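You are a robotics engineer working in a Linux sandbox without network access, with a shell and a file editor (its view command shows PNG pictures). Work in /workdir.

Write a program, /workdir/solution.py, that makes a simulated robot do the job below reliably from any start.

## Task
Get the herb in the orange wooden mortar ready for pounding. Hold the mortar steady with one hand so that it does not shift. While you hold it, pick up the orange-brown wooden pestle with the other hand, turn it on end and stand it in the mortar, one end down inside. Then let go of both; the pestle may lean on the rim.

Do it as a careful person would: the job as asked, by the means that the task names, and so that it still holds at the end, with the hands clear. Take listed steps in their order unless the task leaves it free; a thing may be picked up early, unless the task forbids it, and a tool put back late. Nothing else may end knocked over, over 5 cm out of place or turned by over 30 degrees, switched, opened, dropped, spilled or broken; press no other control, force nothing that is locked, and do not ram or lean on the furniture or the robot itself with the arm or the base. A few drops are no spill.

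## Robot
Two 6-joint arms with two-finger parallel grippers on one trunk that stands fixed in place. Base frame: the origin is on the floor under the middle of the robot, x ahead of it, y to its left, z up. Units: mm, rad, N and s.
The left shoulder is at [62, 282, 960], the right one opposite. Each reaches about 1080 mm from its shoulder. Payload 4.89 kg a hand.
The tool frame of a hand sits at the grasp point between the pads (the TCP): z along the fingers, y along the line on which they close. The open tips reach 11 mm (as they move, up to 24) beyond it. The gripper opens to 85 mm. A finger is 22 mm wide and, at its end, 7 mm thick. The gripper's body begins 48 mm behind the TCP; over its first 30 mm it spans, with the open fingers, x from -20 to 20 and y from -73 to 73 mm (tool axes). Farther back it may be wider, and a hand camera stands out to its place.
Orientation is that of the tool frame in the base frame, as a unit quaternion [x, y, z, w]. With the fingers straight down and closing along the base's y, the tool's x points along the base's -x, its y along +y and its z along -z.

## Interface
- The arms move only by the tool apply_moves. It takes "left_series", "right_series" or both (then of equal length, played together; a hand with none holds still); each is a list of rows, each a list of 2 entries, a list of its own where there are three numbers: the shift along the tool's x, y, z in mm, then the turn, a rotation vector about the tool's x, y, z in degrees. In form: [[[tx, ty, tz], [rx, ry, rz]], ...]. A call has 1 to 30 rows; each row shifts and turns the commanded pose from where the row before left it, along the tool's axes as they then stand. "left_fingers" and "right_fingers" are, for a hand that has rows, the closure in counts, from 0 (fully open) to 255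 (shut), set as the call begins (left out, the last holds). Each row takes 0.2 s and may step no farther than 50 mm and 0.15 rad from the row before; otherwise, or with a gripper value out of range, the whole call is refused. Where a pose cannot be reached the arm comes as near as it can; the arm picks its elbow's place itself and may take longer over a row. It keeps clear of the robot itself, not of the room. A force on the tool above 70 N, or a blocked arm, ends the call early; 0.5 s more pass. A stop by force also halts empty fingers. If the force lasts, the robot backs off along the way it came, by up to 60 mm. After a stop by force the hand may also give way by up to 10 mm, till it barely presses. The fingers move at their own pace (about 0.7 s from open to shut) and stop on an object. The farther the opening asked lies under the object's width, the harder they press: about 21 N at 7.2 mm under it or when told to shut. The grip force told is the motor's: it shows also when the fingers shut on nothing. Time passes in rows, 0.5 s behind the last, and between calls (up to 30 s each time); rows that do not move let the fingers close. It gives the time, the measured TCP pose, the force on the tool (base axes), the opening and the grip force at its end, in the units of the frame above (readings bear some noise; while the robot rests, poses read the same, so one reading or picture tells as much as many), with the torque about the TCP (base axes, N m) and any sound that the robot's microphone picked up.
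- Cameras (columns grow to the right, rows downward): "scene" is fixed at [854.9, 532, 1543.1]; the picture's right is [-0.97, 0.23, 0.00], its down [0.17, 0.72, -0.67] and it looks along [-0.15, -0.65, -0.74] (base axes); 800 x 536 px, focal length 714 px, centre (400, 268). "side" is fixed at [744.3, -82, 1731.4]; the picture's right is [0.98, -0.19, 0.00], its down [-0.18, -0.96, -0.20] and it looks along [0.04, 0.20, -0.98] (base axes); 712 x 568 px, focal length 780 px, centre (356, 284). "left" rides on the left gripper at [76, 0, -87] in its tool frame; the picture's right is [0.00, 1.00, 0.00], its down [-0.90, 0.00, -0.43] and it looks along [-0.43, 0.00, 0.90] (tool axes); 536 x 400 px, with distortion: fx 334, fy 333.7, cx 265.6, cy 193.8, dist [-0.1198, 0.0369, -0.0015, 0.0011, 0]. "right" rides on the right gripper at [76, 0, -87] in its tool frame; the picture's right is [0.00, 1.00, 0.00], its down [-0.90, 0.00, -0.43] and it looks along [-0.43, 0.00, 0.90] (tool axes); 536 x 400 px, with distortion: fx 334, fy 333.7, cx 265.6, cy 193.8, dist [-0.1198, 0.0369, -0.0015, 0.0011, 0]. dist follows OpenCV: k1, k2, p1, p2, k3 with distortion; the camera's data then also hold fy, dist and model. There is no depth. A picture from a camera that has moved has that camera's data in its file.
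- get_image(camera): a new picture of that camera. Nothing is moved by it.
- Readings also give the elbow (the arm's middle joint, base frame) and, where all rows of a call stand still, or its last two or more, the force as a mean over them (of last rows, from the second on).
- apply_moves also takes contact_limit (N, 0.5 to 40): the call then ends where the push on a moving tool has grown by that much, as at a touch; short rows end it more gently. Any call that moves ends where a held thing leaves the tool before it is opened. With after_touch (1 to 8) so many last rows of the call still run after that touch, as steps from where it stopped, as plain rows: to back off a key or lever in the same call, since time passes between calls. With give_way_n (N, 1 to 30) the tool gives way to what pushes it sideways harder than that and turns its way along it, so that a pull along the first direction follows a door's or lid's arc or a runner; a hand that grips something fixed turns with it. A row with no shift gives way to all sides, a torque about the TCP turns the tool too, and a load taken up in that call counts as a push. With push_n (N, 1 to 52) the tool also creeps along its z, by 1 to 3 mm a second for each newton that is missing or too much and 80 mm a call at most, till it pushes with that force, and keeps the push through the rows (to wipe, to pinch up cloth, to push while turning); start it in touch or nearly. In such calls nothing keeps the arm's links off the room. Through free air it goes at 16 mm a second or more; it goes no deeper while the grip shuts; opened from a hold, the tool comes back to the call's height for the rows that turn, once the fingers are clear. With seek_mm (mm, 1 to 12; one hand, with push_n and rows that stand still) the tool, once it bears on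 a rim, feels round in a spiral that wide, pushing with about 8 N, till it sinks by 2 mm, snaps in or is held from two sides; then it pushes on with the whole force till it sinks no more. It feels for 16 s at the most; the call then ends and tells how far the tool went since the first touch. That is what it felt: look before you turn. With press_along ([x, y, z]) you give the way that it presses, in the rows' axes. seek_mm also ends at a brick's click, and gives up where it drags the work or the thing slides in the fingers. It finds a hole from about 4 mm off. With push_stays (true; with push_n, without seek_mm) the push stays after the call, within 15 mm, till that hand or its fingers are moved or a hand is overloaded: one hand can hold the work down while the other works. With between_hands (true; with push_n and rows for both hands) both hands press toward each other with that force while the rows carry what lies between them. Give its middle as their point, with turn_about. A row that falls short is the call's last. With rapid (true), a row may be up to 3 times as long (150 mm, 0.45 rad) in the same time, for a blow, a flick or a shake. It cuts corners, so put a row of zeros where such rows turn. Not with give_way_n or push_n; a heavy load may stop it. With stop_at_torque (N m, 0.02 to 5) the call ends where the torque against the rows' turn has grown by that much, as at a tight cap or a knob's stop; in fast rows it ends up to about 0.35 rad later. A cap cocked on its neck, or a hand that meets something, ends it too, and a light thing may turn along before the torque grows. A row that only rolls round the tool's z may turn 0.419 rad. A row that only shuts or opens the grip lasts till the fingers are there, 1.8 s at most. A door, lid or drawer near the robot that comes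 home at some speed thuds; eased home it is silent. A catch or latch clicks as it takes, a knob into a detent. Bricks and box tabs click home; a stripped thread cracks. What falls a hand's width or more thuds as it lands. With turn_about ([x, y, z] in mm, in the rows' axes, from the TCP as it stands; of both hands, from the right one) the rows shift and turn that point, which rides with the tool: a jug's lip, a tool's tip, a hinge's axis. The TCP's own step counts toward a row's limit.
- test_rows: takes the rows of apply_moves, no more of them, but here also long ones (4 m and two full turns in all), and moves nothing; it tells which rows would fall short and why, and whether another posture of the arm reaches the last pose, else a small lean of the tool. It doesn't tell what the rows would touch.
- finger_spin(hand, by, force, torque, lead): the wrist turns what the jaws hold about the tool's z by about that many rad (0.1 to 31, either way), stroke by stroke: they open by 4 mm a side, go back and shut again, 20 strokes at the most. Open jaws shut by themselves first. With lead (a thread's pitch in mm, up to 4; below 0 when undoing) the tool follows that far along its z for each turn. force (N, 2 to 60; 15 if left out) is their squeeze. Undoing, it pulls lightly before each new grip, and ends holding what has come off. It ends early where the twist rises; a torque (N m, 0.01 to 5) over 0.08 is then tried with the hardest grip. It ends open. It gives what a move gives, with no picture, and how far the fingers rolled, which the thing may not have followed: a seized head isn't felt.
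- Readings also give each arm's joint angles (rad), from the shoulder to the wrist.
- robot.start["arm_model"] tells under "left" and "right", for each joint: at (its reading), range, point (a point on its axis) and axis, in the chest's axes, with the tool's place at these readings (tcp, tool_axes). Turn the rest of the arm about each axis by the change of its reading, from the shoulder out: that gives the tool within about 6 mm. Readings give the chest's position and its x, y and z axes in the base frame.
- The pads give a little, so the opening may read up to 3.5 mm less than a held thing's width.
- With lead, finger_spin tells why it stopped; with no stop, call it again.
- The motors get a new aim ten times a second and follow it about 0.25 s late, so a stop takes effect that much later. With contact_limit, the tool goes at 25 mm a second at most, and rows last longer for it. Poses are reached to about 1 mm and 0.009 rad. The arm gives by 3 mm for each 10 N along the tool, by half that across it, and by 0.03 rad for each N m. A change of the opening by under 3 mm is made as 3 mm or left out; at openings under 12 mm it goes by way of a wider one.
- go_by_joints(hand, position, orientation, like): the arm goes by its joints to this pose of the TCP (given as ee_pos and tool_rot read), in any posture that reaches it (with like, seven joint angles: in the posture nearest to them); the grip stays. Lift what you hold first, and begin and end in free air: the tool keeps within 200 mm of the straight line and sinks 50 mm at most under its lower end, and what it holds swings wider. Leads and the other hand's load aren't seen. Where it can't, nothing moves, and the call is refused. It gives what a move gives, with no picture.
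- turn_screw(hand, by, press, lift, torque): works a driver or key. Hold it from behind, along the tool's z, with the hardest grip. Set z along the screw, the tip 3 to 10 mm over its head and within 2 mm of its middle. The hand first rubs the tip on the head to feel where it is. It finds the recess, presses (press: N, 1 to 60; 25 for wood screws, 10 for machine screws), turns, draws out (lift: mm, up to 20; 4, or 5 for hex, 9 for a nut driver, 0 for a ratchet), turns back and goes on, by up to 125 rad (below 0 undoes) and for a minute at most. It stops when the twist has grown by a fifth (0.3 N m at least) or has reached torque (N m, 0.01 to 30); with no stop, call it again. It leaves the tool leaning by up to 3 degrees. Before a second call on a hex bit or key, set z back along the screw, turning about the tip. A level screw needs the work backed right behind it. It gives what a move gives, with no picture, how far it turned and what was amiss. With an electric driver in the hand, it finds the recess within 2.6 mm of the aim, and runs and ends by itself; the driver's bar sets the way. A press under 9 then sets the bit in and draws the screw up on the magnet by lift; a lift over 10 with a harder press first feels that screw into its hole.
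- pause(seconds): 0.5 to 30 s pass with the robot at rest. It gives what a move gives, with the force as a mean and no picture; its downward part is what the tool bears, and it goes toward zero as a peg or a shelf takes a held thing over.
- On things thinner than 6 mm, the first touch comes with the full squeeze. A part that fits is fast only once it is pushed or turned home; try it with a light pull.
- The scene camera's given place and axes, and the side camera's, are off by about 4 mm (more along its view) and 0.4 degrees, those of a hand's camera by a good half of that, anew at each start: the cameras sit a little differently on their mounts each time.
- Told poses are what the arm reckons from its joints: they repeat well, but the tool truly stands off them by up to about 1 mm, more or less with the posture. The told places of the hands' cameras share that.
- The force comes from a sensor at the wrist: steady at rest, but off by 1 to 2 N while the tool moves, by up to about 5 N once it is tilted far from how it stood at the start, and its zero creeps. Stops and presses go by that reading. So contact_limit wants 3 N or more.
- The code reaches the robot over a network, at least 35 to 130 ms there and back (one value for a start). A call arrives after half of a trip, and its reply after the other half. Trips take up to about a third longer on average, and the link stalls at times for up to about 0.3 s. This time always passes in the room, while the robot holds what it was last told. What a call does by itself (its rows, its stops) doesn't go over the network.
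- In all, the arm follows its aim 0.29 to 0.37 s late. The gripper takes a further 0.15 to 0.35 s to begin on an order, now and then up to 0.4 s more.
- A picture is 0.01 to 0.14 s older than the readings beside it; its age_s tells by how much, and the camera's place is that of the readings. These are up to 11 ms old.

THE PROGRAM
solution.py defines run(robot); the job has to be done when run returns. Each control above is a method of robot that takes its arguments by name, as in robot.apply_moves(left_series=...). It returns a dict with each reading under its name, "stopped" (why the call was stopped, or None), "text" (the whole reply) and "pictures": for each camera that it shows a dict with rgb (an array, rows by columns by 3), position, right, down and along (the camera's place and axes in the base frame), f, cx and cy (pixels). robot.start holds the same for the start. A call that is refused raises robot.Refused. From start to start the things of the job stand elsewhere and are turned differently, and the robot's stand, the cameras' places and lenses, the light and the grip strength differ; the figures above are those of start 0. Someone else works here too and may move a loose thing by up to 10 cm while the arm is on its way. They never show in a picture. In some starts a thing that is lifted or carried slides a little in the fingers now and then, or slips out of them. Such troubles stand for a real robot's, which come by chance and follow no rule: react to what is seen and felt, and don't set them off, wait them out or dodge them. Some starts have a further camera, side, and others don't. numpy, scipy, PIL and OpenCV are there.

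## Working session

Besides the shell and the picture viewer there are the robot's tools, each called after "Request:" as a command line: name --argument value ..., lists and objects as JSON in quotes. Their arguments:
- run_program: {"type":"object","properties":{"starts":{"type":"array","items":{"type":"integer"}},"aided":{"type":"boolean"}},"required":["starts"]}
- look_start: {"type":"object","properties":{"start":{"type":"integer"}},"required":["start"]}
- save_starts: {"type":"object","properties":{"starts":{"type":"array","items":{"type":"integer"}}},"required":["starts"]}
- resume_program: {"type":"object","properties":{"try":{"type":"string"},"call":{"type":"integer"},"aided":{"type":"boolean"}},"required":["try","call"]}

Start 0 reads:
time_s: 0.0
left_ee_pos: [609.5, 293.3, 994.9]
left_tool_rot: [0.0, 1.0, 0.0, -0.001]
left_wrist_force: [0.0, 0.0, 0.0]
left_wrist_torque: [0.0, 0.0, 0.0]
left_opening: 85.2
left_grip_force: 0.0
left_joint angles: [-0.014, 0.194, 0.0, 1.742, 1.936, 1.571, -0.014]
left_elbow: [142.1, 413.9, 1377.1]
right_ee_pos: [629.0, -277.9, 1034.7]
right_tool_rot: [0.0, 1.0, -0.001, 0.0]
right_wrist_force: [0.0, 0.0, 0.0]
right_wrist_torque: [0.0, 0.0, 0.0]
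right_opening: 85.2
right_grip_force: 0.1
right_joint angles: [0.016, 0.216, 0.0, 1.607, 1.826, 1.573, 0.014]
right_elbow: [151.0, -412.1, 1375.0]
chest position: [-0.0, 0.0, 960.0]
chest axes: [[1.0, -0.0002, 0.0], [0.0002, 1.0, 0.0], [0.0, 0.0, 1.0]]
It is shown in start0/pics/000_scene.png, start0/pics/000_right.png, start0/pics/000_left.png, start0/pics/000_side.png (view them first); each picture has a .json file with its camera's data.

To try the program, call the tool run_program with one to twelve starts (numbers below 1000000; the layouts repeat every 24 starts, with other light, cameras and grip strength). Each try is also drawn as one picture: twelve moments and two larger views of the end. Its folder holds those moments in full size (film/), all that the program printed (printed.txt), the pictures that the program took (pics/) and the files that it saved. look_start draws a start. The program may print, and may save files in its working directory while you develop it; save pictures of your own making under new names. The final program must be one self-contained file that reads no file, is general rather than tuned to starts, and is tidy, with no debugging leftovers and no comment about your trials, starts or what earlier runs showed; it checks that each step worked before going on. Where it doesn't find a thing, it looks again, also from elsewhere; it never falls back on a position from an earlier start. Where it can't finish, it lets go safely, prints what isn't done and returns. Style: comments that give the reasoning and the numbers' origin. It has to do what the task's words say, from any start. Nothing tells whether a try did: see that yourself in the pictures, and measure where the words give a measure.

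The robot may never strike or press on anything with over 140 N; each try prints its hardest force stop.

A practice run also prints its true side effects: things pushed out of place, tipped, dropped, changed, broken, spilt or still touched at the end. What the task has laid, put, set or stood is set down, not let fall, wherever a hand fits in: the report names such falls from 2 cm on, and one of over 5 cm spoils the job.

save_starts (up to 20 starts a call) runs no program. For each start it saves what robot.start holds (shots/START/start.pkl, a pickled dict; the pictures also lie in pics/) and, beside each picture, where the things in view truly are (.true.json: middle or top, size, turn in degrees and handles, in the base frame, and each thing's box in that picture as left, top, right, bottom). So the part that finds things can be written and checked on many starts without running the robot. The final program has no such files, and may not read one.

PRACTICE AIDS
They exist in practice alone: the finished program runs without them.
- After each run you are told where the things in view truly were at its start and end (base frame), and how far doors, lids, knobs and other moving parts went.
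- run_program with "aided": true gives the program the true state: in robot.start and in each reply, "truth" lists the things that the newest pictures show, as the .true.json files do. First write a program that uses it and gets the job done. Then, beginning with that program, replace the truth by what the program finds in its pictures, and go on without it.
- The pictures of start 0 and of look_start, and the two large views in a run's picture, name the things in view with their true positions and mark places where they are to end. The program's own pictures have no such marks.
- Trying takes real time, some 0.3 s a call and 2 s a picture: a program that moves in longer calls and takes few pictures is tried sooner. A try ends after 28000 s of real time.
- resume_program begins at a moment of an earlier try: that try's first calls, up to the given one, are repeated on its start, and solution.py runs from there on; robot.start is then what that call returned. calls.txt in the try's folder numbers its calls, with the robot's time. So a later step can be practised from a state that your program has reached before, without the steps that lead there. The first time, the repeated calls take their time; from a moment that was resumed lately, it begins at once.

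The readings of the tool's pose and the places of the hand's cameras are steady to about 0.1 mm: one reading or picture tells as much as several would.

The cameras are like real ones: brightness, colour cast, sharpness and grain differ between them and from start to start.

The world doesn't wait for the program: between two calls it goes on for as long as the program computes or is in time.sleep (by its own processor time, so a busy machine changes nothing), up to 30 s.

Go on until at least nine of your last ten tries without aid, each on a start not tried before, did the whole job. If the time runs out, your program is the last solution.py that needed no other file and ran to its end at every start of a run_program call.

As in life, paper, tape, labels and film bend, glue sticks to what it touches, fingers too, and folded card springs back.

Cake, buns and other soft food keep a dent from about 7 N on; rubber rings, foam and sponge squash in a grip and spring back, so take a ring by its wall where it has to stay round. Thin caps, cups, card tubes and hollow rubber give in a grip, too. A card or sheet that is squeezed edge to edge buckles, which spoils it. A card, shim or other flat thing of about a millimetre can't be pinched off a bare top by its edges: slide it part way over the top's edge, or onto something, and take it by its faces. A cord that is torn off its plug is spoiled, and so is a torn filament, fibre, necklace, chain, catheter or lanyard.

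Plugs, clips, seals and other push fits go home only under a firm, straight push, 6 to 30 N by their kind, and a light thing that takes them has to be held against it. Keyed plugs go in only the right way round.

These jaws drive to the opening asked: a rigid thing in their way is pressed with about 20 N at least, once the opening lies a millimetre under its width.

```bash
cd /workdir; ls -laR . | head -50; cat start0/pics/*.json; nproc; free -g; python3 -c "import cv2, scipy, numpy; print(cv2.__version__, scipy.__version__, numpy.__version__)"; python3 --version; pip list 2>/dev/null
```

```text
.:
total 16
drwxr-xr-x  4 agent agent 4096 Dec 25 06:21 .
drwxr-xr-x 22 root  root  4096 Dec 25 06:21 ..
drwxr-xr-x  2 agent agent 4096 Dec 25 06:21 pics
drwxr-xr-x  3 agent agent 4096 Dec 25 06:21 start0

./pics:
total 8
drwxr-xr-x 2 agent agent 4096 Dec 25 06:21 .
drwxr-xr-x 4 agent agent 4096 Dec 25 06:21 ..

./start0:
total 12
drwxr-xr-x 3 agent agent 4096 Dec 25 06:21 .
drwxr-xr-x 4 agent agent 4096 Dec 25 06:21 ..
drwxr-xr-x 2 agent agent 4096 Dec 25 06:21 pics

./start0/pics:
total 1728
drwxr-xr-x 2 agent agent   4096 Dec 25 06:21 .
drwxr-xr-x 3 agent agent   4096 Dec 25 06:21 ..
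-rw-r--r-- 1 agent agent    270 Jan  1  1970 000_left.json
-rw-r--r-- 1 agent agent 293815 Jan  1  1970 000_left.png
-rw-r--r-- 1 agent agent    275 Jan  1  1970 000_right.json
-rw-r--r-- 1 agent agent 304455 Jan  1  1970 000_right.png
-rw-r--r-- 1 agent agent    195 Jan  1  1970 000_scene.json
-rw-r--r-- 1 agent agent 553123 Jan  1  1970 000_scene.png
-rw-r--r-- 1 agent agent    196 Jan  1  1970 000_side.json
-rw-r--r-- 1 agent agent 584467 Jan  1  1970 000_side.png
{"position": [533.3, 292.7, 1083.2], "right": [0.0, 1.0, -0.0007], "down": [0.9039, 0.0003, 0.4277], "along": [0.4277, -0.0006, -0.9039], "f": 334.0, "cx": 265.6, "cy": 193.8, "fy": 333.7, "dist": [-0.1198, 0.0369, -0.0015, 0.0011, 0], "model": "radial", "age_s": 0.027}{"position": [553.5, -277.7, 1121.8], "right": [-0.0002, 1.0, -0.0017], "down": [0.9034, 0.0009, 0.4288], "along": [0.4288, -0.0014, -0.9034], "f": 334.0, "cx": 265.6, "cy": 193.8, "fy": 333.7, "dist": [-0.1198, 0.0369, -0.0015, 0.0011, 0], "model": "radial", "age_s": 0.046}{"position": [854.9, 532.0, 1543.1], "right": [-0.9738, 0.2275, 0.0], "down": [0.1687, 0.7224, -0.6706], "along": [-0.1525, -0.653, -0.7419], "f": 714.4, "cx": 400.0, "cy": 268.0, "age_s": 0.047}{"position": [744.3, -82.0, 1731.4], "right": [0.9822, -0.1878, 0.0], "down": [-0.1839, -0.9615, -0.2043], "along": [0.0384, 0.2007, -0.9789], "f": 780.3, "cx": 356.0, "cy": 284.0, "age_s": 0.039}2
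               total        used        free      shared  buff/cache   available
Mem:               3           0           3           0           0           3
Swap:              0           0           0
4.12.0 1.16.1 2.3.5
Python 3.13.15
```

View /workdir/start0/pics/000_scene.png

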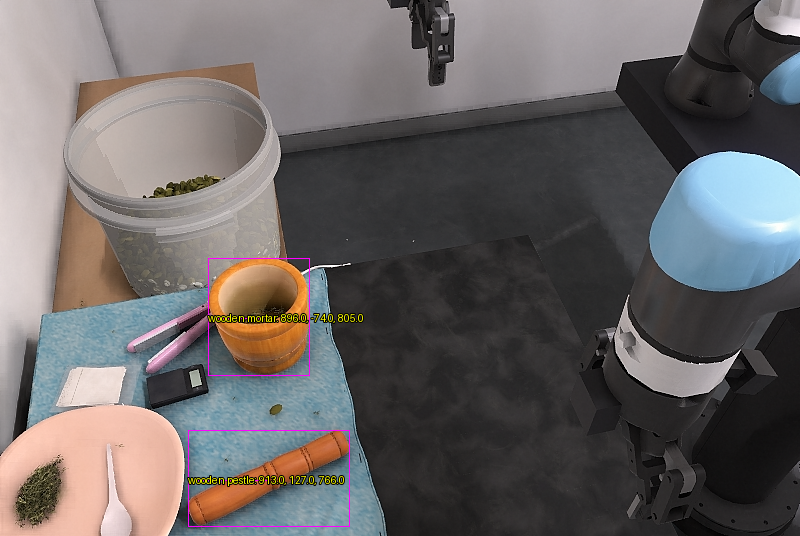

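View /workdir/start0/pics/000_side.png

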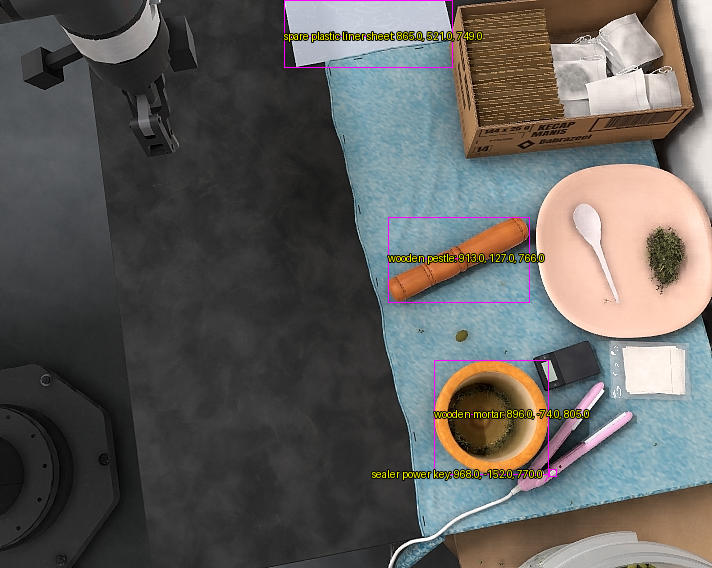

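View /workdir/start0/pics/000_left.png

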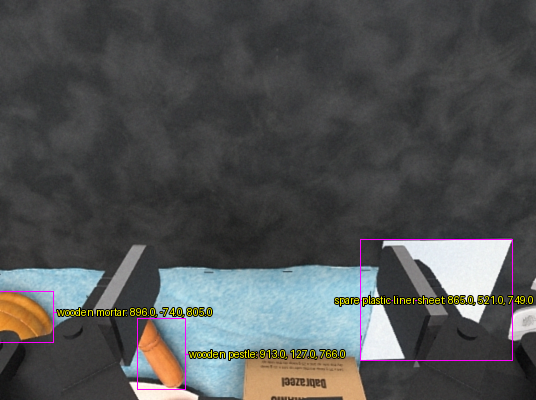

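View /workdir/start0/pics/000_right.png

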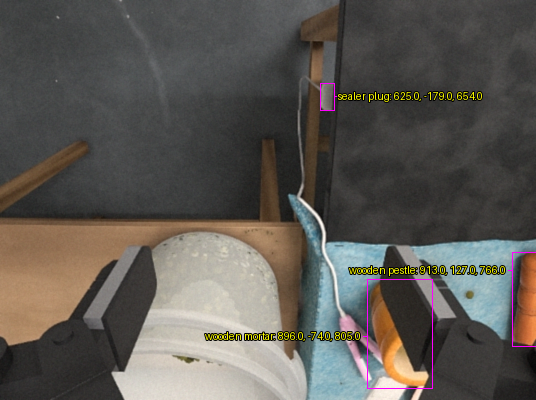

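Request:
save_starts --starts '[0,1,2,3,4,5,6,7,8,9,10,11,12,13,14,15,16,17,18,19]'

```text
shots/0: start.pkl, pics/000_scene.true.json, pics/000_right.true.json, pics/000_left.true.json, pics/000_side.true.json
shots/1: start.pkl, pics/000_scene.true.json, pics/000_right.true.json, pics/000_left.true.json, pics/000_side.true.json
shots/2: start.pkl, pics/000_scene.true.json, pics/000_right.true.json, pics/000_left.true.json, pics/000_side.true.json
shots/3: start.pkl, pics/000_scene.true.json, pics/000_right.true.json, pics/000_left.true.json, pics/000_side.true.json
shots/4: start.pkl, pics/000_scene.true.json, pics/000_right.true.json, pics/000_left.true.json, pics/000_side.true.json
shots/5: start.pkl, pics/000_scene.true.json, pics/000_right.true.json, pics/000_left.true.json, pics/000_side.true.json
shots/6: start.pkl, pics/000_scene.true.json, pics/000_right.true.json, pics/000_left.true.json, pics/000_side.true.json
shots/7: start.pkl, pics/000_scene.true.json, pics/000_right.true.json, pics/000_left.true.json, pics/000_side.true.json
shots/8: start.pkl, pics/000_scene.true.json, pics/000_right.true.json, pics/000_left.true.json, pics/000_side.true.json
shots/9: start.pkl, pics/000_scene.true.json, pics/000_right.true.json, pics/000_left.true.json, pics/000_side.true.json
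shots/10: start.pkl, pics/000_scene.true.json, pics/000_right.true.json, pics/000_left.true.json, pics/000_side.true.json
shots/11: start.pkl, pics/000_scene.true.json, pics/000_right.true.json, pics/000_left.true.json, pics/000_side.true.json
shots/12: start.pkl, pics/000_scene.true.json, pics/000_right.true.json, pics/000_left.true.json, pics/000_side.true.json
shots/13: start.pkl, pics/000_scene.true.json, pics/000_right.true.json, pics/000_left.true.json, pics/000_side.true.json
shots/14: start.pkl, pics/000_scene.true.json, pics/000_right.true.json, pics/000_left.true.json, pics/000_side.true.json
shots/15: start.pkl, pics/000_scene.true.json, pics/000_right.true.json, pics/000_left.true.json, pics/000_side.true.json
shots/16: start.pkl, pics/000_scene.true.json, pics/000_right.true.json, pics/000_left.true.json, pics/000_side.true.json
shots/17: start.pkl, pics/000_scene.true.json, pics/000_right.true.json, pics/000_left.true.json, pics/000_side.true.json
shots/18: start.pkl, pics/000_scene.true.json, pics/000_right.true.json, pics/000_left.true.json, pics/000_side.true.json
shots/19: start.pkl, pics/000_scene.true.json, pics/000_right.true.json, pics/000_left.true.json, pics/000_side.true.json
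```

Request:
save_starts --starts '[20,21,22,23,24,25,26,27,28,29,30,31,32,33,34,35,36,37,38,39]'

```text
shots/20: start.pkl, pics/000_scene.true.json, pics/000_right.true.json, pics/000_left.true.json, pics/000_side.true.json
shots/21: start.pkl, pics/000_scene.true.json, pics/000_right.true.json, pics/000_left.true.json, pics/000_side.true.json
shots/22: start.pkl, pics/000_scene.true.json, pics/000_right.true.json, pics/000_left.true.json, pics/000_side.true.json
shots/23: start.pkl, pics/000_scene.true.json, pics/000_right.true.json, pics/000_left.true.json, pics/000_side.true.json
shots/24: start.pkl, pics/000_scene.true.json, pics/000_right.true.json, pics/000_left.true.json, pics/000_side.true.json
shots/25: start.pkl, pics/000_scene.true.json, pics/000_right.true.json, pics/000_left.true.json, pics/000_side.true.json
shots/26: start.pkl, pics/000_scene.true.json, pics/000_right.true.json, pics/000_left.true.json, pics/000_side.true.json
shots/27: start.pkl, pics/000_scene.true.json, pics/000_right.true.json, pics/000_left.true.json, pics/000_side.true.json
shots/28: start.pkl, pics/000_scene.true.json, pics/000_right.true.json, pics/000_left.true.json, pics/000_side.true.json
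shots/29: start.pkl, pics/000_scene.true.json, pics/000_right.true.json, pics/000_left.true.json, pics/000_side.true.json
shots/30: start.pkl, pics/000_scene.true.json, pics/000_right.true.json, pics/000_left.true.json, pics/000_side.true.json
shots/31: start.pkl, pics/000_scene.true.json, pics/000_right.true.json, pics/000_left.true.json, pics/000_side.true.json
shots/32: start.pkl, pics/000_scene.true.json, pics/000_right.true.json, pics/000_left.true.json, pics/000_side.true.json
shots/33: start.pkl, pics/000_scene.true.json, pics/000_right.true.json, pics/000_left.true.json, pics/000_side.true.json
shots/34: start.pkl, pics/000_scene.true.json, pics/000_right.true.json, pics/000_left.true.json, pics/000_side.true.json
shots/35: start.pkl, pics/000_scene.true.json, pics/000_right.true.json, pics/000_left.true.json, pics/000_side.true.json
shots/36: start.pkl, pics/000_scene.true.json, pics/000_right.true.json, pics/000_left.true.json, pics/000_side.true.json
shots/37: start.pkl, pics/000_scene.true.json, pics/000_right.true.json, pics/000_left.true.json, pics/000_side.true.json
shots/38: start.pkl, pics/000_scene.true.json, pics/000_right.true.json, pics/000_left.true.json, pics/000_side.true.json
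shots/39: start.pkl, pics/000_scene.true.json, pics/000_right.true.json, pics/000_left.true.json, pics/000_side.true.json
```

```bash
cd /workdir; ls shots/0 shots/0/pics; for f in shots/0/pics/*.true.json; do echo $f; cat $f; echo; done; python3 -c "
import pickle
d=pickle.load(open('shots/0/start.pkl','rb'))
for k,v in d.items():
    if k=='pictures':
        for c,p in v.items(): print(c,{a:(b.shape if a=='rgb' else b) for a,b in p.items()})
    else: print(k,':',v)
"
```

```text
shots/0:
pics
start.pkl

shots/0/pics:
000_left.json
000_left.png
000_left.true.json
000_right.json
000_right.png
000_right.true.json
000_scene.json
000_scene.png
000_scene.true.json
000_side.json
000_side.png
000_side.true.json
shots/0/pics/000_left.true.json
{"time_s": 0.0, "things": [{"name": "wooden mortar", "centre": [896.0, -74.0, 805.0], "size": [123.0, 121.0, 111.0], "yaw": -90.0, "tilt": 0, "foot_top_z": [750.0, 861.0], "box": [-19, 291, 53, 342]}, {"name": "wooden pestle", "centre": [913.0, 127.0, 766.0], "size": [194.0, 35.0, 35.0], "yaw": 16.0, "tilt": 9, "foot_top_z": [746.0, 787.0], "box": [137, 318, 185, 389]}, {"name": "mortar", "top": [896.0, -74.0, 776.0], "size": [64.0, 64.0], "yaw": -90.0}, {"name": "sealer plug", "centre": [625.0, -179.0, 654.0], "size": [34.0, 36.0, 47.0], "yaw": 0.0, "tilt": 90, "foot_top_z": [636.0, 672.0]}, {"name": "spare plastic liner sheet", "centre": [865.0, 521.0, 749.0], "corners": [[975.0, 436.0, 750.0], [975.0, 606.0, 749.0], [755.0, 606.0, 749.0], [755.0, 436.0, 749.0]], "top_z": 750.0, "own_corners": [[755.0, 606.0, 749.0], [755.0, 436.0, 749.0], [975.0, 436.0, 750.0], [975.0, 606.0, 749.0]], "lies_open": 1.0, "box": [360, 239, 512, 360]}, {"name": "sealer power key", "centre": [968.0, -152.0, 770.0], "handles": [[968.0, -152.0, 771.0]], "moves":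 "slides", "axis": [0.0, 0.0, -1.0], "now": -0.0, "shut_open": [0.0, 2.0]}]}
shots/0/pics/000_right.true.json
{"time_s": 0.0, "things": [{"name": "wooden mortar", "centre": [896.0, -74.0, 805.0], "size": [123.0, 121.0, 111.0], "yaw": -90.0, "tilt": 0, "foot_top_z": [750.0, 861.0], "box": [367, 279, 432, 388]}, {"name": "wooden pestle", "centre": [913.0, 127.0, 766.0], "size": [194.0, 35.0, 35.0], "yaw": 16.0, "tilt": 9, "foot_top_z": [746.0, 787.0], "box": [512, 252, 548, 346]}, {"name": "mortar", "top": [896.0, -74.0, 776.0], "size": [64.0, 64.0], "yaw": -90.0}, {"name": "sealer plug", "centre": [625.0, -179.0, 654.0], "size": [34.0, 36.0, 47.0], "yaw": 0.0, "tilt": 90, "foot_top_z": [636.0, 672.0], "box": [320, 83, 334, 110]}, {"name": "spare plastic liner sheet", "centre": [865.0, 521.0, 749.0], "corners": [[975.0, 436.0, 750.0], [975.0, 606.0, 749.0], [755.0, 606.0, 749.0], [755.0, 436.0, 749.0]], "top_z": 750.0, "own_corners": [[755.0, 606.0, 749.0], [755.0, 436.0, 749.0], [975.0, 436.0, 750.0], [975.0, 606.0, 749.0]], "lies_open": 1.0}, {"name": "sealer power key", "centre": [968.0, -152.0, 770.0], "handles": [[968.0, -152.0, 771.0]], "moves": "slides", "axis": [0.0, 0.0, -1.0], "now": -0.0, "shut_open": [0.0, 2.0]}]}
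shots/0/pics/000_scene.true.json
{"time_s": 0.0, "things": [{"name": "wooden mortar", "centre": [896.0, -74.0, 805.0], "size": [123.0, 121.0, 111.0], "yaw": -90.0, "tilt": 0, "foot_top_z": [750.0, 861.0], "box": [208, 258, 309, 375]}, {"name": "wooden pestle", "centre": [913.0, 127.0, 766.0], "size": [194.0, 35.0, 35.0], "yaw": 16.0, "tilt": 9, "foot_top_z": [746.0, 787.0], "box": [188, 430, 349, 526]}, {"name": "mortar", "top": [896.0, -74.0, 776.0], "size": [64.0, 64.0], "yaw": -90.0}, {"name": "sealer plug", "centre": [625.0, -179.0, 654.0], "size": [34.0, 36.0, 47.0], "yaw": 0.0, "tilt": 90, "foot_top_z": [636.0, 672.0]}, {"name": "spare plastic liner sheet", "centre": [865.0, 521.0, 749.0], "corners": [[975.0, 436.0, 750.0], [975.0, 606.0, 749.0], [755.0, 606.0, 749.0], [755.0, 436.0, 749.0]], "top_z": 750.0, "own_corners": [[755.0, 606.0, 749.0], [755.0, 436.0, 749.0], [975.0, 436.0, 750.0], [975.0, 606.0, 749.0]], "lies_open": 1.0}, {"name": "sealer power key", "centre": [968.0, -152.0, 770.0], "handles": [[968.0, -152.0, 771.0]], "moves": "slides", "axis": [0.0, 0.0, -1.0], "now": -0.0, "shut_open": [0.0, 2.0]}]}
shots/0/pics/000_side.true.json
{"time_s": 0.0, "things": [{"name": "wooden mortar", "centre": [896.0, -74.0, 805.0], "size": [123.0, 121.0, 111.0], "yaw": -90.0, "tilt": 0, "foot_top_z": [750.0, 861.0], "box": [434, 360, 548, 474]}, {"name": "wooden pestle", "centre": [913.0, 127.0, 766.0], "size": [194.0, 35.0, 35.0], "yaw": 16.0, "tilt": 9, "foot_top_z": [746.0, 787.0], "box": [388, 217, 529, 302]}, {"name": "mortar", "top": [896.0, -74.0, 776.0], "size": [64.0, 64.0], "yaw": -90.0}, {"name": "sealer plug", "centre": [625.0, -179.0, 654.0], "size": [34.0, 36.0, 47.0], "yaw": 0.0, "tilt": 90, "foot_top_z": [636.0, 672.0]}, {"name": "spare plastic liner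 sheet", "centre": [865.0, 521.0, 749.0], "corners": [[975.0, 436.0, 750.0], [975.0, 606.0, 749.0], [755.0, 606.0, 749.0], [755.0, 436.0, 749.0]], "top_z": 750.0, "own_corners": [[755.0, 606.0, 749.0], [755.0, 436.0, 749.0], [975.0, 436.0, 750.0], [975.0, 606.0, 749.0]], "lies_open": 1.0, "box": [284, 0, 452, 67]}, {"name": "sealer power key", "centre": [968.0, -152.0, 770.0], "handles": [[968.0, -152.0, 771.0]], "moves": "slides", "axis": [0.0, 0.0, -1.0], "now": -0.0, "shut_open": [0.0, 2.0], "box": [549, 469, 556, 476]}]}
stopped : None
text : time_s: 0.0
left_ee_pos: [609.5, 293.3, 994.9]
left_tool_rot: [0.0, 1.0, 0.0, -0.001]
left_wrist_force: [0.0, 0.0, 0.0]
left_wrist_torque: [0.0, 0.0, 0.0]
left_opening: 85.2
left_grip_force: 0.0
left_joint angles: [-0.014, 0.194, 0.0, 1.742, 1.936, 1.571, -0.014]
left_elbow: [142.1, 413.9, 1377.1]
right_ee_pos: [629.0, -277.9, 1034.7]
right_tool_rot: [0.0, 1.0, -0.001, 0.0]
right_wrist_force: [0.0, 0.0, 0.0]
right_wrist_torque: [0.0, 0.0, 0.0]
right_opening: 85.2
right_grip_force: 0.1
right_joint angles: [0.016, 0.216, 0.0, 1.607, 1.826, 1.573, 0.014]
right_elbow: [151.0, -412.1, 1375.0]
chest position: [-0.0, 0.0, 960.0]
chest axes: [[1.0, -0.0002, 0.0], [0.0002, 1.0, 0.0], [0.0, 0.0, 1.0]]
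time_s : 0.0
left_ee_pos : [609.5, 293.3, 994.9]
left_tool_rot : [0.0, 1.0, 0.0, -0.001]
left_wrist_force : [0.0, 0.0, 0.0]
left_wrist_torque : [0.0, 0.0, 0.0]
left_opening : 85.2
left_grip_force : 0.0
left_joint angles : [-0.014, 0.194, 0.0, 1.742, 1.936, 1.571, -0.014]
left_elbow : [142.1, 413.9, 1377.1]
right_ee_pos : [629.0, -277.9, 1034.7]
right_tool_rot : [0.0, 1.0, -0.001, 0.0]
right_wrist_force : [0.0, 0.0, 0.0]
right_wrist_torque : [0.0, 0.0, 0.0]
right_opening : 85.2
right_grip_force : 0.1
right_joint angles : [0.016, 0.216, 0.0, 1.607, 1.826, 1.573, 0.014]
right_elbow : [151.0, -412.1, 1375.0]
chest position : [-0.0, 0.0, 960.0]
chest axes : [[1.0, -0.0002, 0.0], [0.0002, 1.0, 0.0], [0.0, 0.0, 1.0]]
scene {'position': array([ 854.9,  532. , 1543.1]), 'right': array([-0.9738,  0.2275,  0.    ]), 'down': array([ 0.1687,  0.7224, -0.6706]), 'along': array([-0.1525, -0.653 , -0.7419]), 'f': 714.4, 'cx': 400.0, 'cy': 268.0, 'age_s': 0.047, 'rgb': (536, 800, 3)}
right {'position': array([ 553.5, -277.7, 1121.8]), 'right': array([-2.0e-04,  1.0e+00, -1.7e-03]), 'down': array([9.034e-01, 9.000e-04, 4.288e-01]), 'along': array([ 0.4288, -0.0014, -0.9034]), 'f': 334.0, 'cx': 265.6, 'cy': 193.8, 'fy': 333.7, 'dist': array([-0.1198,  0.0369, -0.0015,  0.0011,  0.    ]), 'model': 'radial', 'age_s': 0.046, 'rgb': (400, 536, 3)}
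left {'position': array([ 533.3,  292.7, 1083.2]), 'right': array([ 0.e+00,  1.e+00, -7.e-04]), 'down': array([9.039e-01, 3.000e-04, 4.277e-01]), 'along': array([ 4.277e-01, -6.000e-04, -9.039e-01]), 'f': 334.0, 'cx': 265.6, 'cy': 193.8, 'fy': 333.7, 'dist': array([-0.1198,  0.0369, -0.0015,  0.0011,  0.    ]), 'model': 'radial', 'age_s': 0.027, 'rgb': (400, 536, 3)}
side {'position': array([ 744.3,  -82. , 1731.4]), 'right': array([ 0.9822, -0.1878,  0.    ]), 'down': array([-0.1839, -0.9615, -0.2043]), 'along': array([ 0.0384,  0.2007, -0.9789]), 'f': 780.3, 'cx': 356.0, 'cy': 284.0, 'age_s': 0.039, 'rgb': (568, 712, 3)}
arm_model : {'left': {'at': [-0.01379, 0.19338, 0.0, 1.74271, 1.93505, 1.57027, -0.01361], 'range': [[-2.96706, 2.96706], [-1.65806, 1.95477], [0.0, 0.0], [0.03491, 2.86234], [-1.15192, 4.76475], [-2.96706, 2.96706], [-3.05433, 3.05433]], 'point': [[60.0, 420.0, 0.0], [61.9, 282.0, 0.0], [61.9, 282.0, 0.0], [141.8, 414.1, 417.1], [507.9, 419.1, 277.1], [509.6, 292.2, 277.1], [609.5, 293.5, 177.0]], 'axis': [[0.0, 0.0, -1.0], [-0.0137, 0.9999, 0.0], [0.0, 0.0, 0.0], [-0.0137, 0.9999, 0.0], [0.0137, -0.9999, 0.0], [0.9999, 0.0137, -0.001], [0.001, 0.0006, 1.0]], 'slides': [False, False, False, False, False, False, False], 'tcp': [609.4, 293.4, 34.9], 'tool_axes': [[-1.0, -0.0001, 0.001], [-0.0001, 1.0, -0.0006], [-0.001, -0.0006, -1.0]]}, 'right': {'at': [0.01484, 0.21712, 0.0, 1.6071, 1.82492, 1.57237, 0.01449], 'range': [[-2.96706, 2.96706], [-1.65806, 1.95477], [0.0, 0.0], [0.03491, 2.86234], [-1.15192, 4.76475], [-2.96706, 2.96706], [-3.05433, 3.05433]], 'point': [[60.0, -420.0, 0.0], [57.9, -282.0, 0.0], [57.9, -282.0, 0.0], [151.5, -411.6, 415.0], [530.9, -406.0, 316.7], [529.0, -279.0, 316.7], [629.1, -277.7, 216.8]], 'axis': [[0.0, 0.0, 1.0], [-0.0149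, 0.9999, 0.0], [0.0, 0.0, 0.0], [-0.0149, 0.9999, 0.0], [0.0149, -0.9999, 0.0], [-0.9999, -0.0149, -0.0006], [0.0006, -0.0015, -1.0]], 'slides': [False, False, False, False, False, False, False], 'tcp': [629.2, -277.9, 74.7], 'tool_axes': [[-1.0, -0.0005, -0.0006], [-0.0005, 1.0, -0.0015], [0.0006, -0.0015, -1.0]]}}
```

```bash
cd /workdir; mkdir -p dev; cat > dev/summ.py <<'E'
import pickle, json, glob, numpy as np, cv2
for s in range(40):
    d=pickle.load(open(f'shots/{s}/start.pkl','rb'))
    t=json.load(open(f'shots/{s}/pics/000_scene.true.json'))['things']
    T={x['name']:x for x in t}
    m=T['wooden mortar'];p=T['wooden pestle']
    print(s,'M',m['centre'],m['size'],m['yaw'],m['foot_top_z'],'P',p['centre'],p['size'],p['yaw'],p['tilt'],p['foot_top_z'], T['mortar']['top'][2],T['mortar']['size'][0])
print()
for s in range(40):
    d=pickle.load(open(f'shots/{s}/start.pkl','rb'))
    print(s,list(d['pictures']),d['left_ee_pos'],d['right_ee_pos'],d['chest position'],d['chest axes'][0],d['pictures']['scene']['position'],d['pictures']['scene']['f'])
for cam in ['scene','side']:
  for k in range(2):
    ims=[]
    for s in range(12*k,12*k+12):
        d=pickle.load(open(f'shots/{s}/start.pkl','rb'))
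        im=d['pictures'][cam]['rgb'][:,:,::-1].copy() if cam in d['pictures'] else np.zeros((100,100,3),np.uint8)
        im=cv2.resize(im,(500,350) if cam=='scene' else (500,400),interpolation=cv2.INTER_AREA)
        cv2.putText(im,str(s),(5,25),0,0.9,(0,255,0),2)
        ims.append(im)
    cv2.imwrite(f'dev/m_{cam}{k}.png',np.vstack([np.hstack(ims[i*4:i*4+4]) for i in range(3)]))
E
python3 dev/summ.py
```

```text
0 M [896.0, -74.0, 805.0] [123.0, 121.0, 111.0] -90.0 [750.0, 861.0] P [913.0, 127.0, 766.0] [194.0, 35.0, 35.0] 16.0 9 [746.0, 787.0] 776.0 64.0
1 M [896.0, -124.0, 805.0] [123.0, 121.0, 111.0] -90.0 [750.0, 861.0] P [913.0, 77.0, 766.0] [194.0, 35.0, 35.0] 16.0 9 [746.0, 787.0] 776.0 64.0
2 M [946.0, -124.0, 805.0] [123.0, 121.0, 111.0] -90.0 [750.0, 861.0] P [963.0, 77.0, 766.0] [194.0, 35.0, 35.0] 16.0 9 [746.0, 787.0] 776.0 64.0
3 M [896.0, -74.0, 805.0] [123.0, 121.0, 111.0] -90.0 [750.0, 861.0] P [913.0, 127.0, 766.0] [194.0, 35.0, 35.0] 16.0 9 [746.0, 787.0] 776.0 64.0
4 M [896.0, -124.0, 805.0] [123.0, 121.0, 111.0] -90.0 [750.0, 861.0] P [913.0, 77.0, 766.0] [194.0, 35.0, 35.0] 16.0 9 [746.0, 787.0] 776.0 64.0
5 M [946.0, -124.0, 805.0] [123.0, 121.0, 111.0] -90.0 [750.0, 861.0] P [963.0, 77.0, 766.0] [194.0, 35.0, 35.0] 16.0 9 [746.0, 787.0] 776.0 64.0
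6 M [896.0, -74.0, 805.0] [123.0, 121.0, 111.0] -90.0 [750.0, 861.0] P [913.0, 127.0, 766.0] [194.0, 35.0, 35.0] 16.0 9 [746.0, 787.0] 776.0 64.0
7 M [896.0, -124.0, 805.0] [123.0, 121.0, 111.0] -90.0 [750.0, 861.0] P [913.0, 77.0, 766.0] [194.0, 35.0, 35.0] 16.0 9 [746.0, 787.0] 776.0 64.0
8 M [946.0, -124.0, 805.0] [123.0, 121.0, 111.0] -90.0 [750.0, 861.0] P [963.0, 77.0, 766.0] [194.0, 35.0, 35.0] 16.0 9 [746.0, 787.0] 776.0 64.0
9 M [896.0, -74.0, 805.0] [123.0, 121.0, 111.0] -90.0 [750.0, 861.0] P [913.0, 127.0, 766.0] [194.0, 35.0, 35.0] 16.0 9 [746.0, 787.0] 776.0 64.0
10 M [896.0, -124.0, 805.0] [123.0, 121.0, 111.0] -90.0 [750.0, 861.0] P [913.0, 77.0, 766.0] [194.0, 35.0, 35.0] 16.0 9 [746.0, 787.0] 776.0 64.0
11 M [946.0, -124.0, 805.0] [123.0, 121.0, 111.0] -90.0 [750.0, 861.0] P [963.0, 77.0, 766.0] [194.0, 35.0, 35.0] 16.0 9 [746.0, 787.0] 776.0 64.0
12 M [896.0, -74.0, 805.0] [123.0, 121.0, 111.0] -90.0 [750.0, 861.0] P [913.0, 127.0, 766.0] [194.0, 35.0, 35.0] 16.0 9 [746.0, 787.0] 776.0 64.0
13 M [896.0, -124.0, 805.0] [123.0, 121.0, 111.0] -90.0 [750.0, 861.0] P [913.0, 77.0, 766.0] [194.0, 35.0, 35.0] 16.0 9 [746.0, 787.0] 776.0 64.0
14 M [946.0, -124.0, 805.0] [123.0, 121.0, 111.0] -90.0 [750.0, 861.0] P [963.0, 77.0, 766.0] [194.0, 35.0, 35.0] 16.0 9 [746.0, 787.0] 776.0 64.0
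15 M [946.0, -124.0, 805.0] [123.0, 121.0, 111.0] -90.0 [750.0, 861.0] P [963.0, 77.0, 766.0] [194.0, 35.0, 35.0] 16.0 9 [746.0, 787.0] 776.0 64.0
16 M [946.0, -124.0, 805.0] [123.0, 121.0, 111.0] -90.0 [750.0, 861.0] P [963.0, 77.0, 766.0] [194.0, 35.0, 35.0] 16.0 9 [746.0, 787.0] 776.0 64.0
17 M [946.0, -124.0, 805.0] [123.0, 121.0, 111.0] -90.0 [750.0, 861.0] P [963.0, 77.0, 766.0] [194.0, 35.0, 35.0] 16.0 9 [746.0, 787.0] 776.0 64.0
18 M [946.0, -124.0, 805.0] [123.0, 121.0, 111.0] -90.0 [750.0, 861.0] P [963.0, 77.0, 766.0] [194.0, 35.0, 35.0] 16.0 9 [746.0, 787.0] 776.0 64.0
19 M [946.0, -124.0, 805.0] [123.0, 121.0, 111.0] -90.0 [750.0, 861.0] P [963.0, 77.0, 766.0] [194.0, 35.0, 35.0] 16.0 9 [746.0, 787.0] 776.0 64.0
20 M [946.0, -124.0, 805.0] [123.0, 121.0, 111.0] -90.0 [750.0, 861.0] P [963.0, 77.0, 766.0] [194.0, 35.0, 35.0] 16.0 9 [746.0, 787.0] 776.0 64.0
21 M [946.0, -124.0, 805.0] [123.0, 121.0, 111.0] -90.0 [750.0, 861.0] P [963.0, 77.0, 766.0] [194.0, 35.0, 35.0] 16.0 9 [746.0, 787.0] 776.0 64.0
22 M [946.0, -124.0, 805.0] [123.0, 121.0, 111.0] -90.0 [750.0, 861.0] P [963.0, 77.0, 766.0] [194.0, 35.0, 35.0] 16.0 9 [746.0, 787.0] 776.0 64.0
23 M [946.0, -124.0, 805.0] [123.0, 121.0, 111.0] -90.0 [750.0, 861.0] P [963.0, 77.0, 766.0] [194.0, 35.0, 35.0] 16.0 9 [746.0, 787.0] 776.0 64.0
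24 M [896.0, -74.0, 805.0] [123.0, 121.0, 111.0] -90.0 [750.0, 861.0] P [913.0, 127.0, 766.0] [194.0, 35.0, 35.0] 16.0 9 [746.0, 787.0] 776.0 64.0
25 M [896.0, -124.0, 805.0] [123.0, 121.0, 111.0] -90.0 [750.0, 861.0] P [913.0, 77.0, 766.0] [194.0, 35.0, 35.0] 16.0 9 [746.0, 787.0] 776.0 64.0
26 M [946.0, -124.0, 805.0] [123.0, 121.0, 111.0] -90.0 [750.0, 861.0] P [963.0, 77.0, 766.0] [194.0, 35.0, 35.0] 16.0 9 [746.0, 787.0] 776.0 64.0
27 M [896.0, -74.0, 805.0] [123.0, 121.0, 111.0] -90.0 [750.0, 861.0] P [913.0, 127.0, 766.0] [194.0, 35.0, 35.0] 16.0 9 [746.0, 787.0] 776.0 64.0
28 M [896.0, -124.0, 805.0] [123.0, 121.0, 111.0] -90.0 [750.0, 861.0] P [913.0, 77.0, 766.0] [194.0, 35.0, 35.0] 16.0 9 [746.0, 787.0] 776.0 64.0
29 M [946.0, -124.0, 805.0] [123.0, 121.0, 111.0] -90.0 [750.0, 861.0] P [963.0, 77.0, 766.0] [194.0, 35.0, 35.0] 16.0 9 [746.0, 787.0] 776.0 64.0
30 M [896.0, -74.0, 805.0] [123.0, 121.0, 111.0] -90.0 [750.0, 861.0] P [913.0, 127.0, 766.0] [194.0, 35.0, 35.0] 16.0 9 [746.0, 787.0] 776.0 64.0
31 M [896.0, -124.0, 805.0] [123.0, 121.0, 111.0] -90.0 [750.0, 861.0] P [913.0, 77.0, 766.0] [194.0, 35.0, 35.0] 16.0 9 [746.0, 787.0] 776.0 64.0
32 M [946.0, -124.0, 805.0] [123.0, 121.0, 111.0] -90.0 [750.0, 861.0] P [963.0, 77.0, 766.0] [194.0, 35.0, 35.0] 16.0 9 [746.0, 787.0] 776.0 64.0
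33 M [896.0, -74.0, 805.0] [123.0, 121.0, 111.0] -90.0 [750.0, 861.0] P [913.0, 127.0, 766.0] [194.0, 35.0, 35.0] 16.0 9 [746.0, 787.0] 776.0 64.0
34 M [896.0, -124.0, 805.0] [123.0, 121.0, 111.0] -90.0 [750.0, 861.0] P [913.0, 77.0, 766.0] [194.0, 35.0, 35.0] 16.0 9 [746.0, 787.0] 776.0 64.0
35 M [946.0, -124.0, 805.0] [123.0, 121.0, 111.0] -90.0 [750.0, 861.0] P [963.0, 77.0, 766.0] [194.0, 35.0, 35.0] 16.0 9 [746.0, 787.0] 776.0 64.0
36 M [896.0, -74.0, 805.0] [123.0, 121.0, 111.0] -90.0 [750.0, 861.0] P [913.0, 127.0, 766.0] [194.0, 35.0, 35.0] 16.0 9 [746.0, 787.0] 776.0 64.0
37 M [896.0, -124.0, 805.0] [123.0, 121.0, 111.0] -90.0 [750.0, 861.0] P [913.0, 77.0, 766.0] [194.0, 35.0, 35.0] 16.0 9 [746.0, 787.0] 776.0 64.0
38 M [946.0, -124.0, 805.0] [123.0, 121.0, 111.0] -90.0 [750.0, 861.0] P [963.0, 77.0, 766.0] [194.0, 35.0, 35.0] 16.0 9 [746.0, 787.0] 776.0 64.0
39 M [946.0, -124.0, 805.0] [123.0, 121.0, 111.0] -90.0 [750.0, 861.0] P [963.0, 77.0, 766.0] [194.0, 35.0, 35.0] 16.0 9 [746.0, 787.0] 776.0 64.0

0 ['scene', 'right', 'left', 'side'] [609.5, 293.3, 994.9] [629.0, -277.9, 1034.7] [-0.0, 0.0, 960.0] [1.0, -0.0002, 0.0] [ 854.9  532.  1543.1] 714.4
1 ['scene', 'right', 'left', 'side'] [529.2, 185.0, 1078.6] [508.7, -235.8, 1051.0] [-0.0, -0.1, 960.1] [1.0, -0.0002, 0.0] [ 886.4 -890.5 1677.2] 736.3
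2 ['scene', 'right', 'left', 'side'] [627.7, 242.6, 989.8] [526.0, -286.1, 1062.5] [-0.1, 0.1, 959.8] [1.0, 0.0, 0.0] [1059.2 -665.4 1904.4] 736.3
3 ['scene', 'right', 'left', 'side'] [605.2, 218.7, 1035.2] [685.4, -337.9, 1042.1] [0.0, 0.1, 959.9] [1.0, -0.0002, 0.0] [1015.4 -663.5 1430.3] 736.3
4 ['scene', 'right', 'left', 'side'] [609.1, 266.7, 1072.2] [651.0, -266.2, 1033.7] [-0.1, -0.1, 960.1] [1.0, -0.0002, 0.0] [1114.4 -468.9 1521.2] 632.3
5 ['scene', 'right', 'left', 'side'] [599.0, 203.5, 1030.2] [579.3, -285.2, 1043.1] [0.1, 0.0, 960.1] [1.0, -0.0002, 0.0] [ 851.  -691.  1416.4] 736.3
6 ['scene', 'right', 'left', 'side'] [544.4, 259.5, 1012.2] [529.1, -184.8, 1042.1] [-0.1, 0.1, 960.1] [1.0, -0.0002, 0.0] [ 989.2 -500.3 1477.2] 697.7
7 ['scene', 'right', 'left', 'side'] [620.6, 196.5, 1050.7] [564.6, -278.3, 1002.0] [0.0, 0.1, 960.0] [1.0, -0.0002, 0.0] [1095.3 -403.2 1556.9] 649.7
8 ['scene', 'right', 'left', 'side'] [553.1, 243.4, 1015.6] [552.1, -283.0, 1089.3] [-0.1, 0.1, 959.7] [1.0, -0.0002, 0.0] [1031.8 -659.  1442.2] 736.3
9 ['scene', 'right', 'left', 'side'] [664.1, 214.7, 1011.3] [631.3, -334.4, 1013.3] [-0.2, -0.1, 959.9] [1.0, -0.0002, 0.0] [1101.6 -442.9 1569.4] 736.3
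10 ['scene', 'right', 'left', 'side'] [517.8, 215.2, 1054.4] [633.8, -323.5, 1039.6] [-0.1, 0.2, 959.8] [1.0, -0.0002, 0.0] [1079.4 -574.3 1505.5] 689.3
11 ['scene', 'right', 'left', 'side'] [707.0, 314.5, 1014.5] [596.7, -281.1, 1082.1] [0.1, -0.4, 960.1] [1.0, -0.0002, 0.0] [ 991.8 -517.6 1582.5] 674.0
12 ['scene', 'right', 'left', 'side'] [635.9, 336.7, 1006.3] [529.3, -185.6, 1006.2] [-0.1, -0.1, 960.0] [1.0, -0.0002, 0.0] [1098.  -585.  1832.7] 736.3
13 ['scene', 'right', 'left', 'side'] [593.7, 219.2, 991.6] [689.0, -322.9, 1026.9] [0.0, 0.2, 960.0] [1.0, -0.0002, 0.0] [ 618.2  374.8 1581.6] 736.3
14 ['scene', 'right', 'left', 'side'] [646.5, 273.1, 1074.0] [638.5, -240.5, 994.4] [-0.0, 0.1, 960.1] [1.0, -0.0002, 0.0] [ 990.9 -504.5 1532.7] 611.8
15 ['scene', 'right', 'left', 'side'] [543.7, 136.0, 1068.8] [515.6, -219.4, 1080.6] [0.2, 0.1, 960.0] [1.0, -0.0002, 0.0] [1086.1 -565.6 1470. ] 664.3
16 ['scene', 'right', 'left', 'side'] [544.3, 133.7, 1083.0] [650.3, -382.2, 1006.7] [-0.0, 0.1, 959.9] [1.0, -0.0002, 0.0] [1164.  -650.7 1485.9] 736.3
17 ['scene', 'right', 'left', 'side'] [635.0, 183.7, 991.6] [514.4, -224.9, 1052.2] [0.0, 0.1, 960.1] [1.0, -0.0002, 0.0] [ 919.8  456.3 1577. ] 735.5
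18 ['scene', 'right', 'left', 'side'] [624.7, 246.6, 1002.2] [607.5, -266.6, 1026.4] [-0.2, 0.1, 960.1] [1.0, -0.0002, 0.0] [1077.  -427.1 1578. ] 645.0
19 ['scene', 'right', 'left', 'side'] [602.2, 172.1, 1023.0] [632.3, -341.8, 1005.5] [0.1, 0.1, 960.0] [1.0, -0.0002, 0.0] [ 909.8 -656.5 1496.6] 736.3
20 ['scene', 'right', 'left', 'side'] [539.9, 151.8, 1020.0] [516.3, -218.0, 988.4] [0.1, -0.1, 959.9] [1.0, -0.0002, 0.0] [1014.4 -461.2 1551. ] 645.1
21 ['scene', 'right', 'left', 'side'] [529.4, 184.6, 1061.4] [515.1, -221.9, 1012.9] [-0.0, -0.1, 960.2] [1.0, -0.0002, 0.0] [ 960.7 -654.3 1391.4] 706.2
22 ['scene', 'right', 'left', 'side'] [716.8, 267.4, 993.2] [628.2, -265.8, 1095.0] [-0.1, -0.1, 959.9] [1.0, -0.0002, 0.0] [ 894.4 -483.6 1605.1] 736.3
23 ['scene', 'right', 'left', 'side'] [653.3, 301.7, 1045.7] [646.6, -372.1, 1005.7] [0.0, 0.2, 960.0] [1.0, -0.0002, 0.0] [1147.6 -521.3 1576.7] 681.0
24 ['scene', 'right', 'left', 'side'] [668.6, 304.1, 1023.1] [503.5, -246.4, 1066.9] [0.1, 0.0, 959.9] [1.0, -0.0002, 0.0] [ 934.8 -624.5 1442.8] 736.3
25 ['scene', 'right', 'left', 'side'] [683.0, 272.5, 1061.8] [676.7, -328.0, 1082.0] [-0.1, 0.3, 960.0] [1.0, -0.0002, 0.0] [1114.1 -521.4 1519.8] 692.8
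26 ['scene', 'right', 'left', 'side'] [534.0, 172.8, 1038.3] [629.5, -242.6, 990.4] [-0.1, 0.2, 960.0] [1.0, -0.0002, 0.0] [ 892.4 -560.  1532.4] 736.3
27 ['scene', 'right', 'left', 'side'] [535.8, 255.8, 1094.6] [600.4, -199.3, 1003.6] [0.1, 0.2, 960.1] [1.0, -0.0002, 0.0] [1011.2  689.3 1348. ] 736.3
28 ['scene', 'right', 'left', 'side'] [588.8, 197.6, 1015.0] [692.8, -355.9, 1017.2] [0.1, -0.0, 960.1] [1.0, -0.0002, 0.0] [ 848.6  443.2 1547.6] 736.3
29 ['scene', 'right', 'left', 'side'] [679.9, 261.5, 1037.5] [555.6, -291.8, 1008.5] [0.0, -0.0, 960.1] [1.0, 0.0, 0.0] [1048.2 -534.2 1538.6] 676.6
30 ['scene', 'right', 'left', 'side'] [651.3, 237.7, 1089.9] [681.9, -331.5, 1028.1] [-0.1, 0.0, 959.9] [1.0, -0.0002, 0.0] [ 998.4  434.8 1574.6] 662.2
31 ['scene', 'right', 'left', 'side'] [559.1, 228.5, 1070.5] [543.0, -320.9, 994.1] [0.1, -0.1, 960.1] [1.0, -0.0002, 0.0] [ 873.7 -536.9 1591.6] 670.5
32 ['scene', 'right', 'left', 'side'] [650.8, 223.3, 1028.3] [512.8, -225.8, 1079.6] [0.1, 0.1, 960.0] [1.0, -0.0002, 0.0] [1109.8 -416.5 1580.1] 645.1
33 ['scene', 'right', 'left', 'side'] [567.3, 227.1, 1013.2] [638.8, -304.5, 1015.8] [0.0, 0.0, 960.1] [1.0, -0.0002, 0.0] [1009.4 -878.3 1696.4] 736.3
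34 ['scene', 'right', 'left', 'side'] [542.6, 140.0, 994.0] [523.1, -201.1, 1095.2] [0.1, 0.2, 960.2] [1.0, -0.0002, 0.0] [1027.5 -489.4 1519.5] 724.1
35 ['scene', 'right', 'left', 'side'] [510.4, 231.1, 1092.6] [659.6, -266.7, 1087.0] [-0.2, 0.1, 959.9] [1.0, -0.0002, 0.0] [1129.2 -694.  1868.7] 736.3
36 ['scene', 'right', 'left', 'side'] [509.9, 233.5, 1080.5] [512.0, -229.2, 1020.8] [0.1, 0.2, 960.0] [1.0, -0.0002, 0.0] [1054.4 -530.5 1484.4] 659.0
37 ['scene', 'right', 'left', 'side'] [537.6, 160.0, 1010.7] [683.3, -413.1, 996.5] [0.1, 0.1, 960.1] [1.0, -0.0002, 0.0] [ 924.1 -656.5 1554.1] 736.3
38 ['scene', 'right', 'left', 'side'] [701.5, 269.4, 1018.0] [537.5, -254.1, 1011.8] [0.1, -0.0, 960.1] [1.0, -0.0002, 0.0] [ 964.9 -608.6 1462.6] 723.2
39 ['scene', 'right', 'left', 'side'] [604.5, 174.7, 1060.6] [645.8, -383.5, 1034.5] [0.1, 0.1, 959.9] [1.0, -0.0002, 0.0] [ 865.6  423.9 1575.9] 736.3
```

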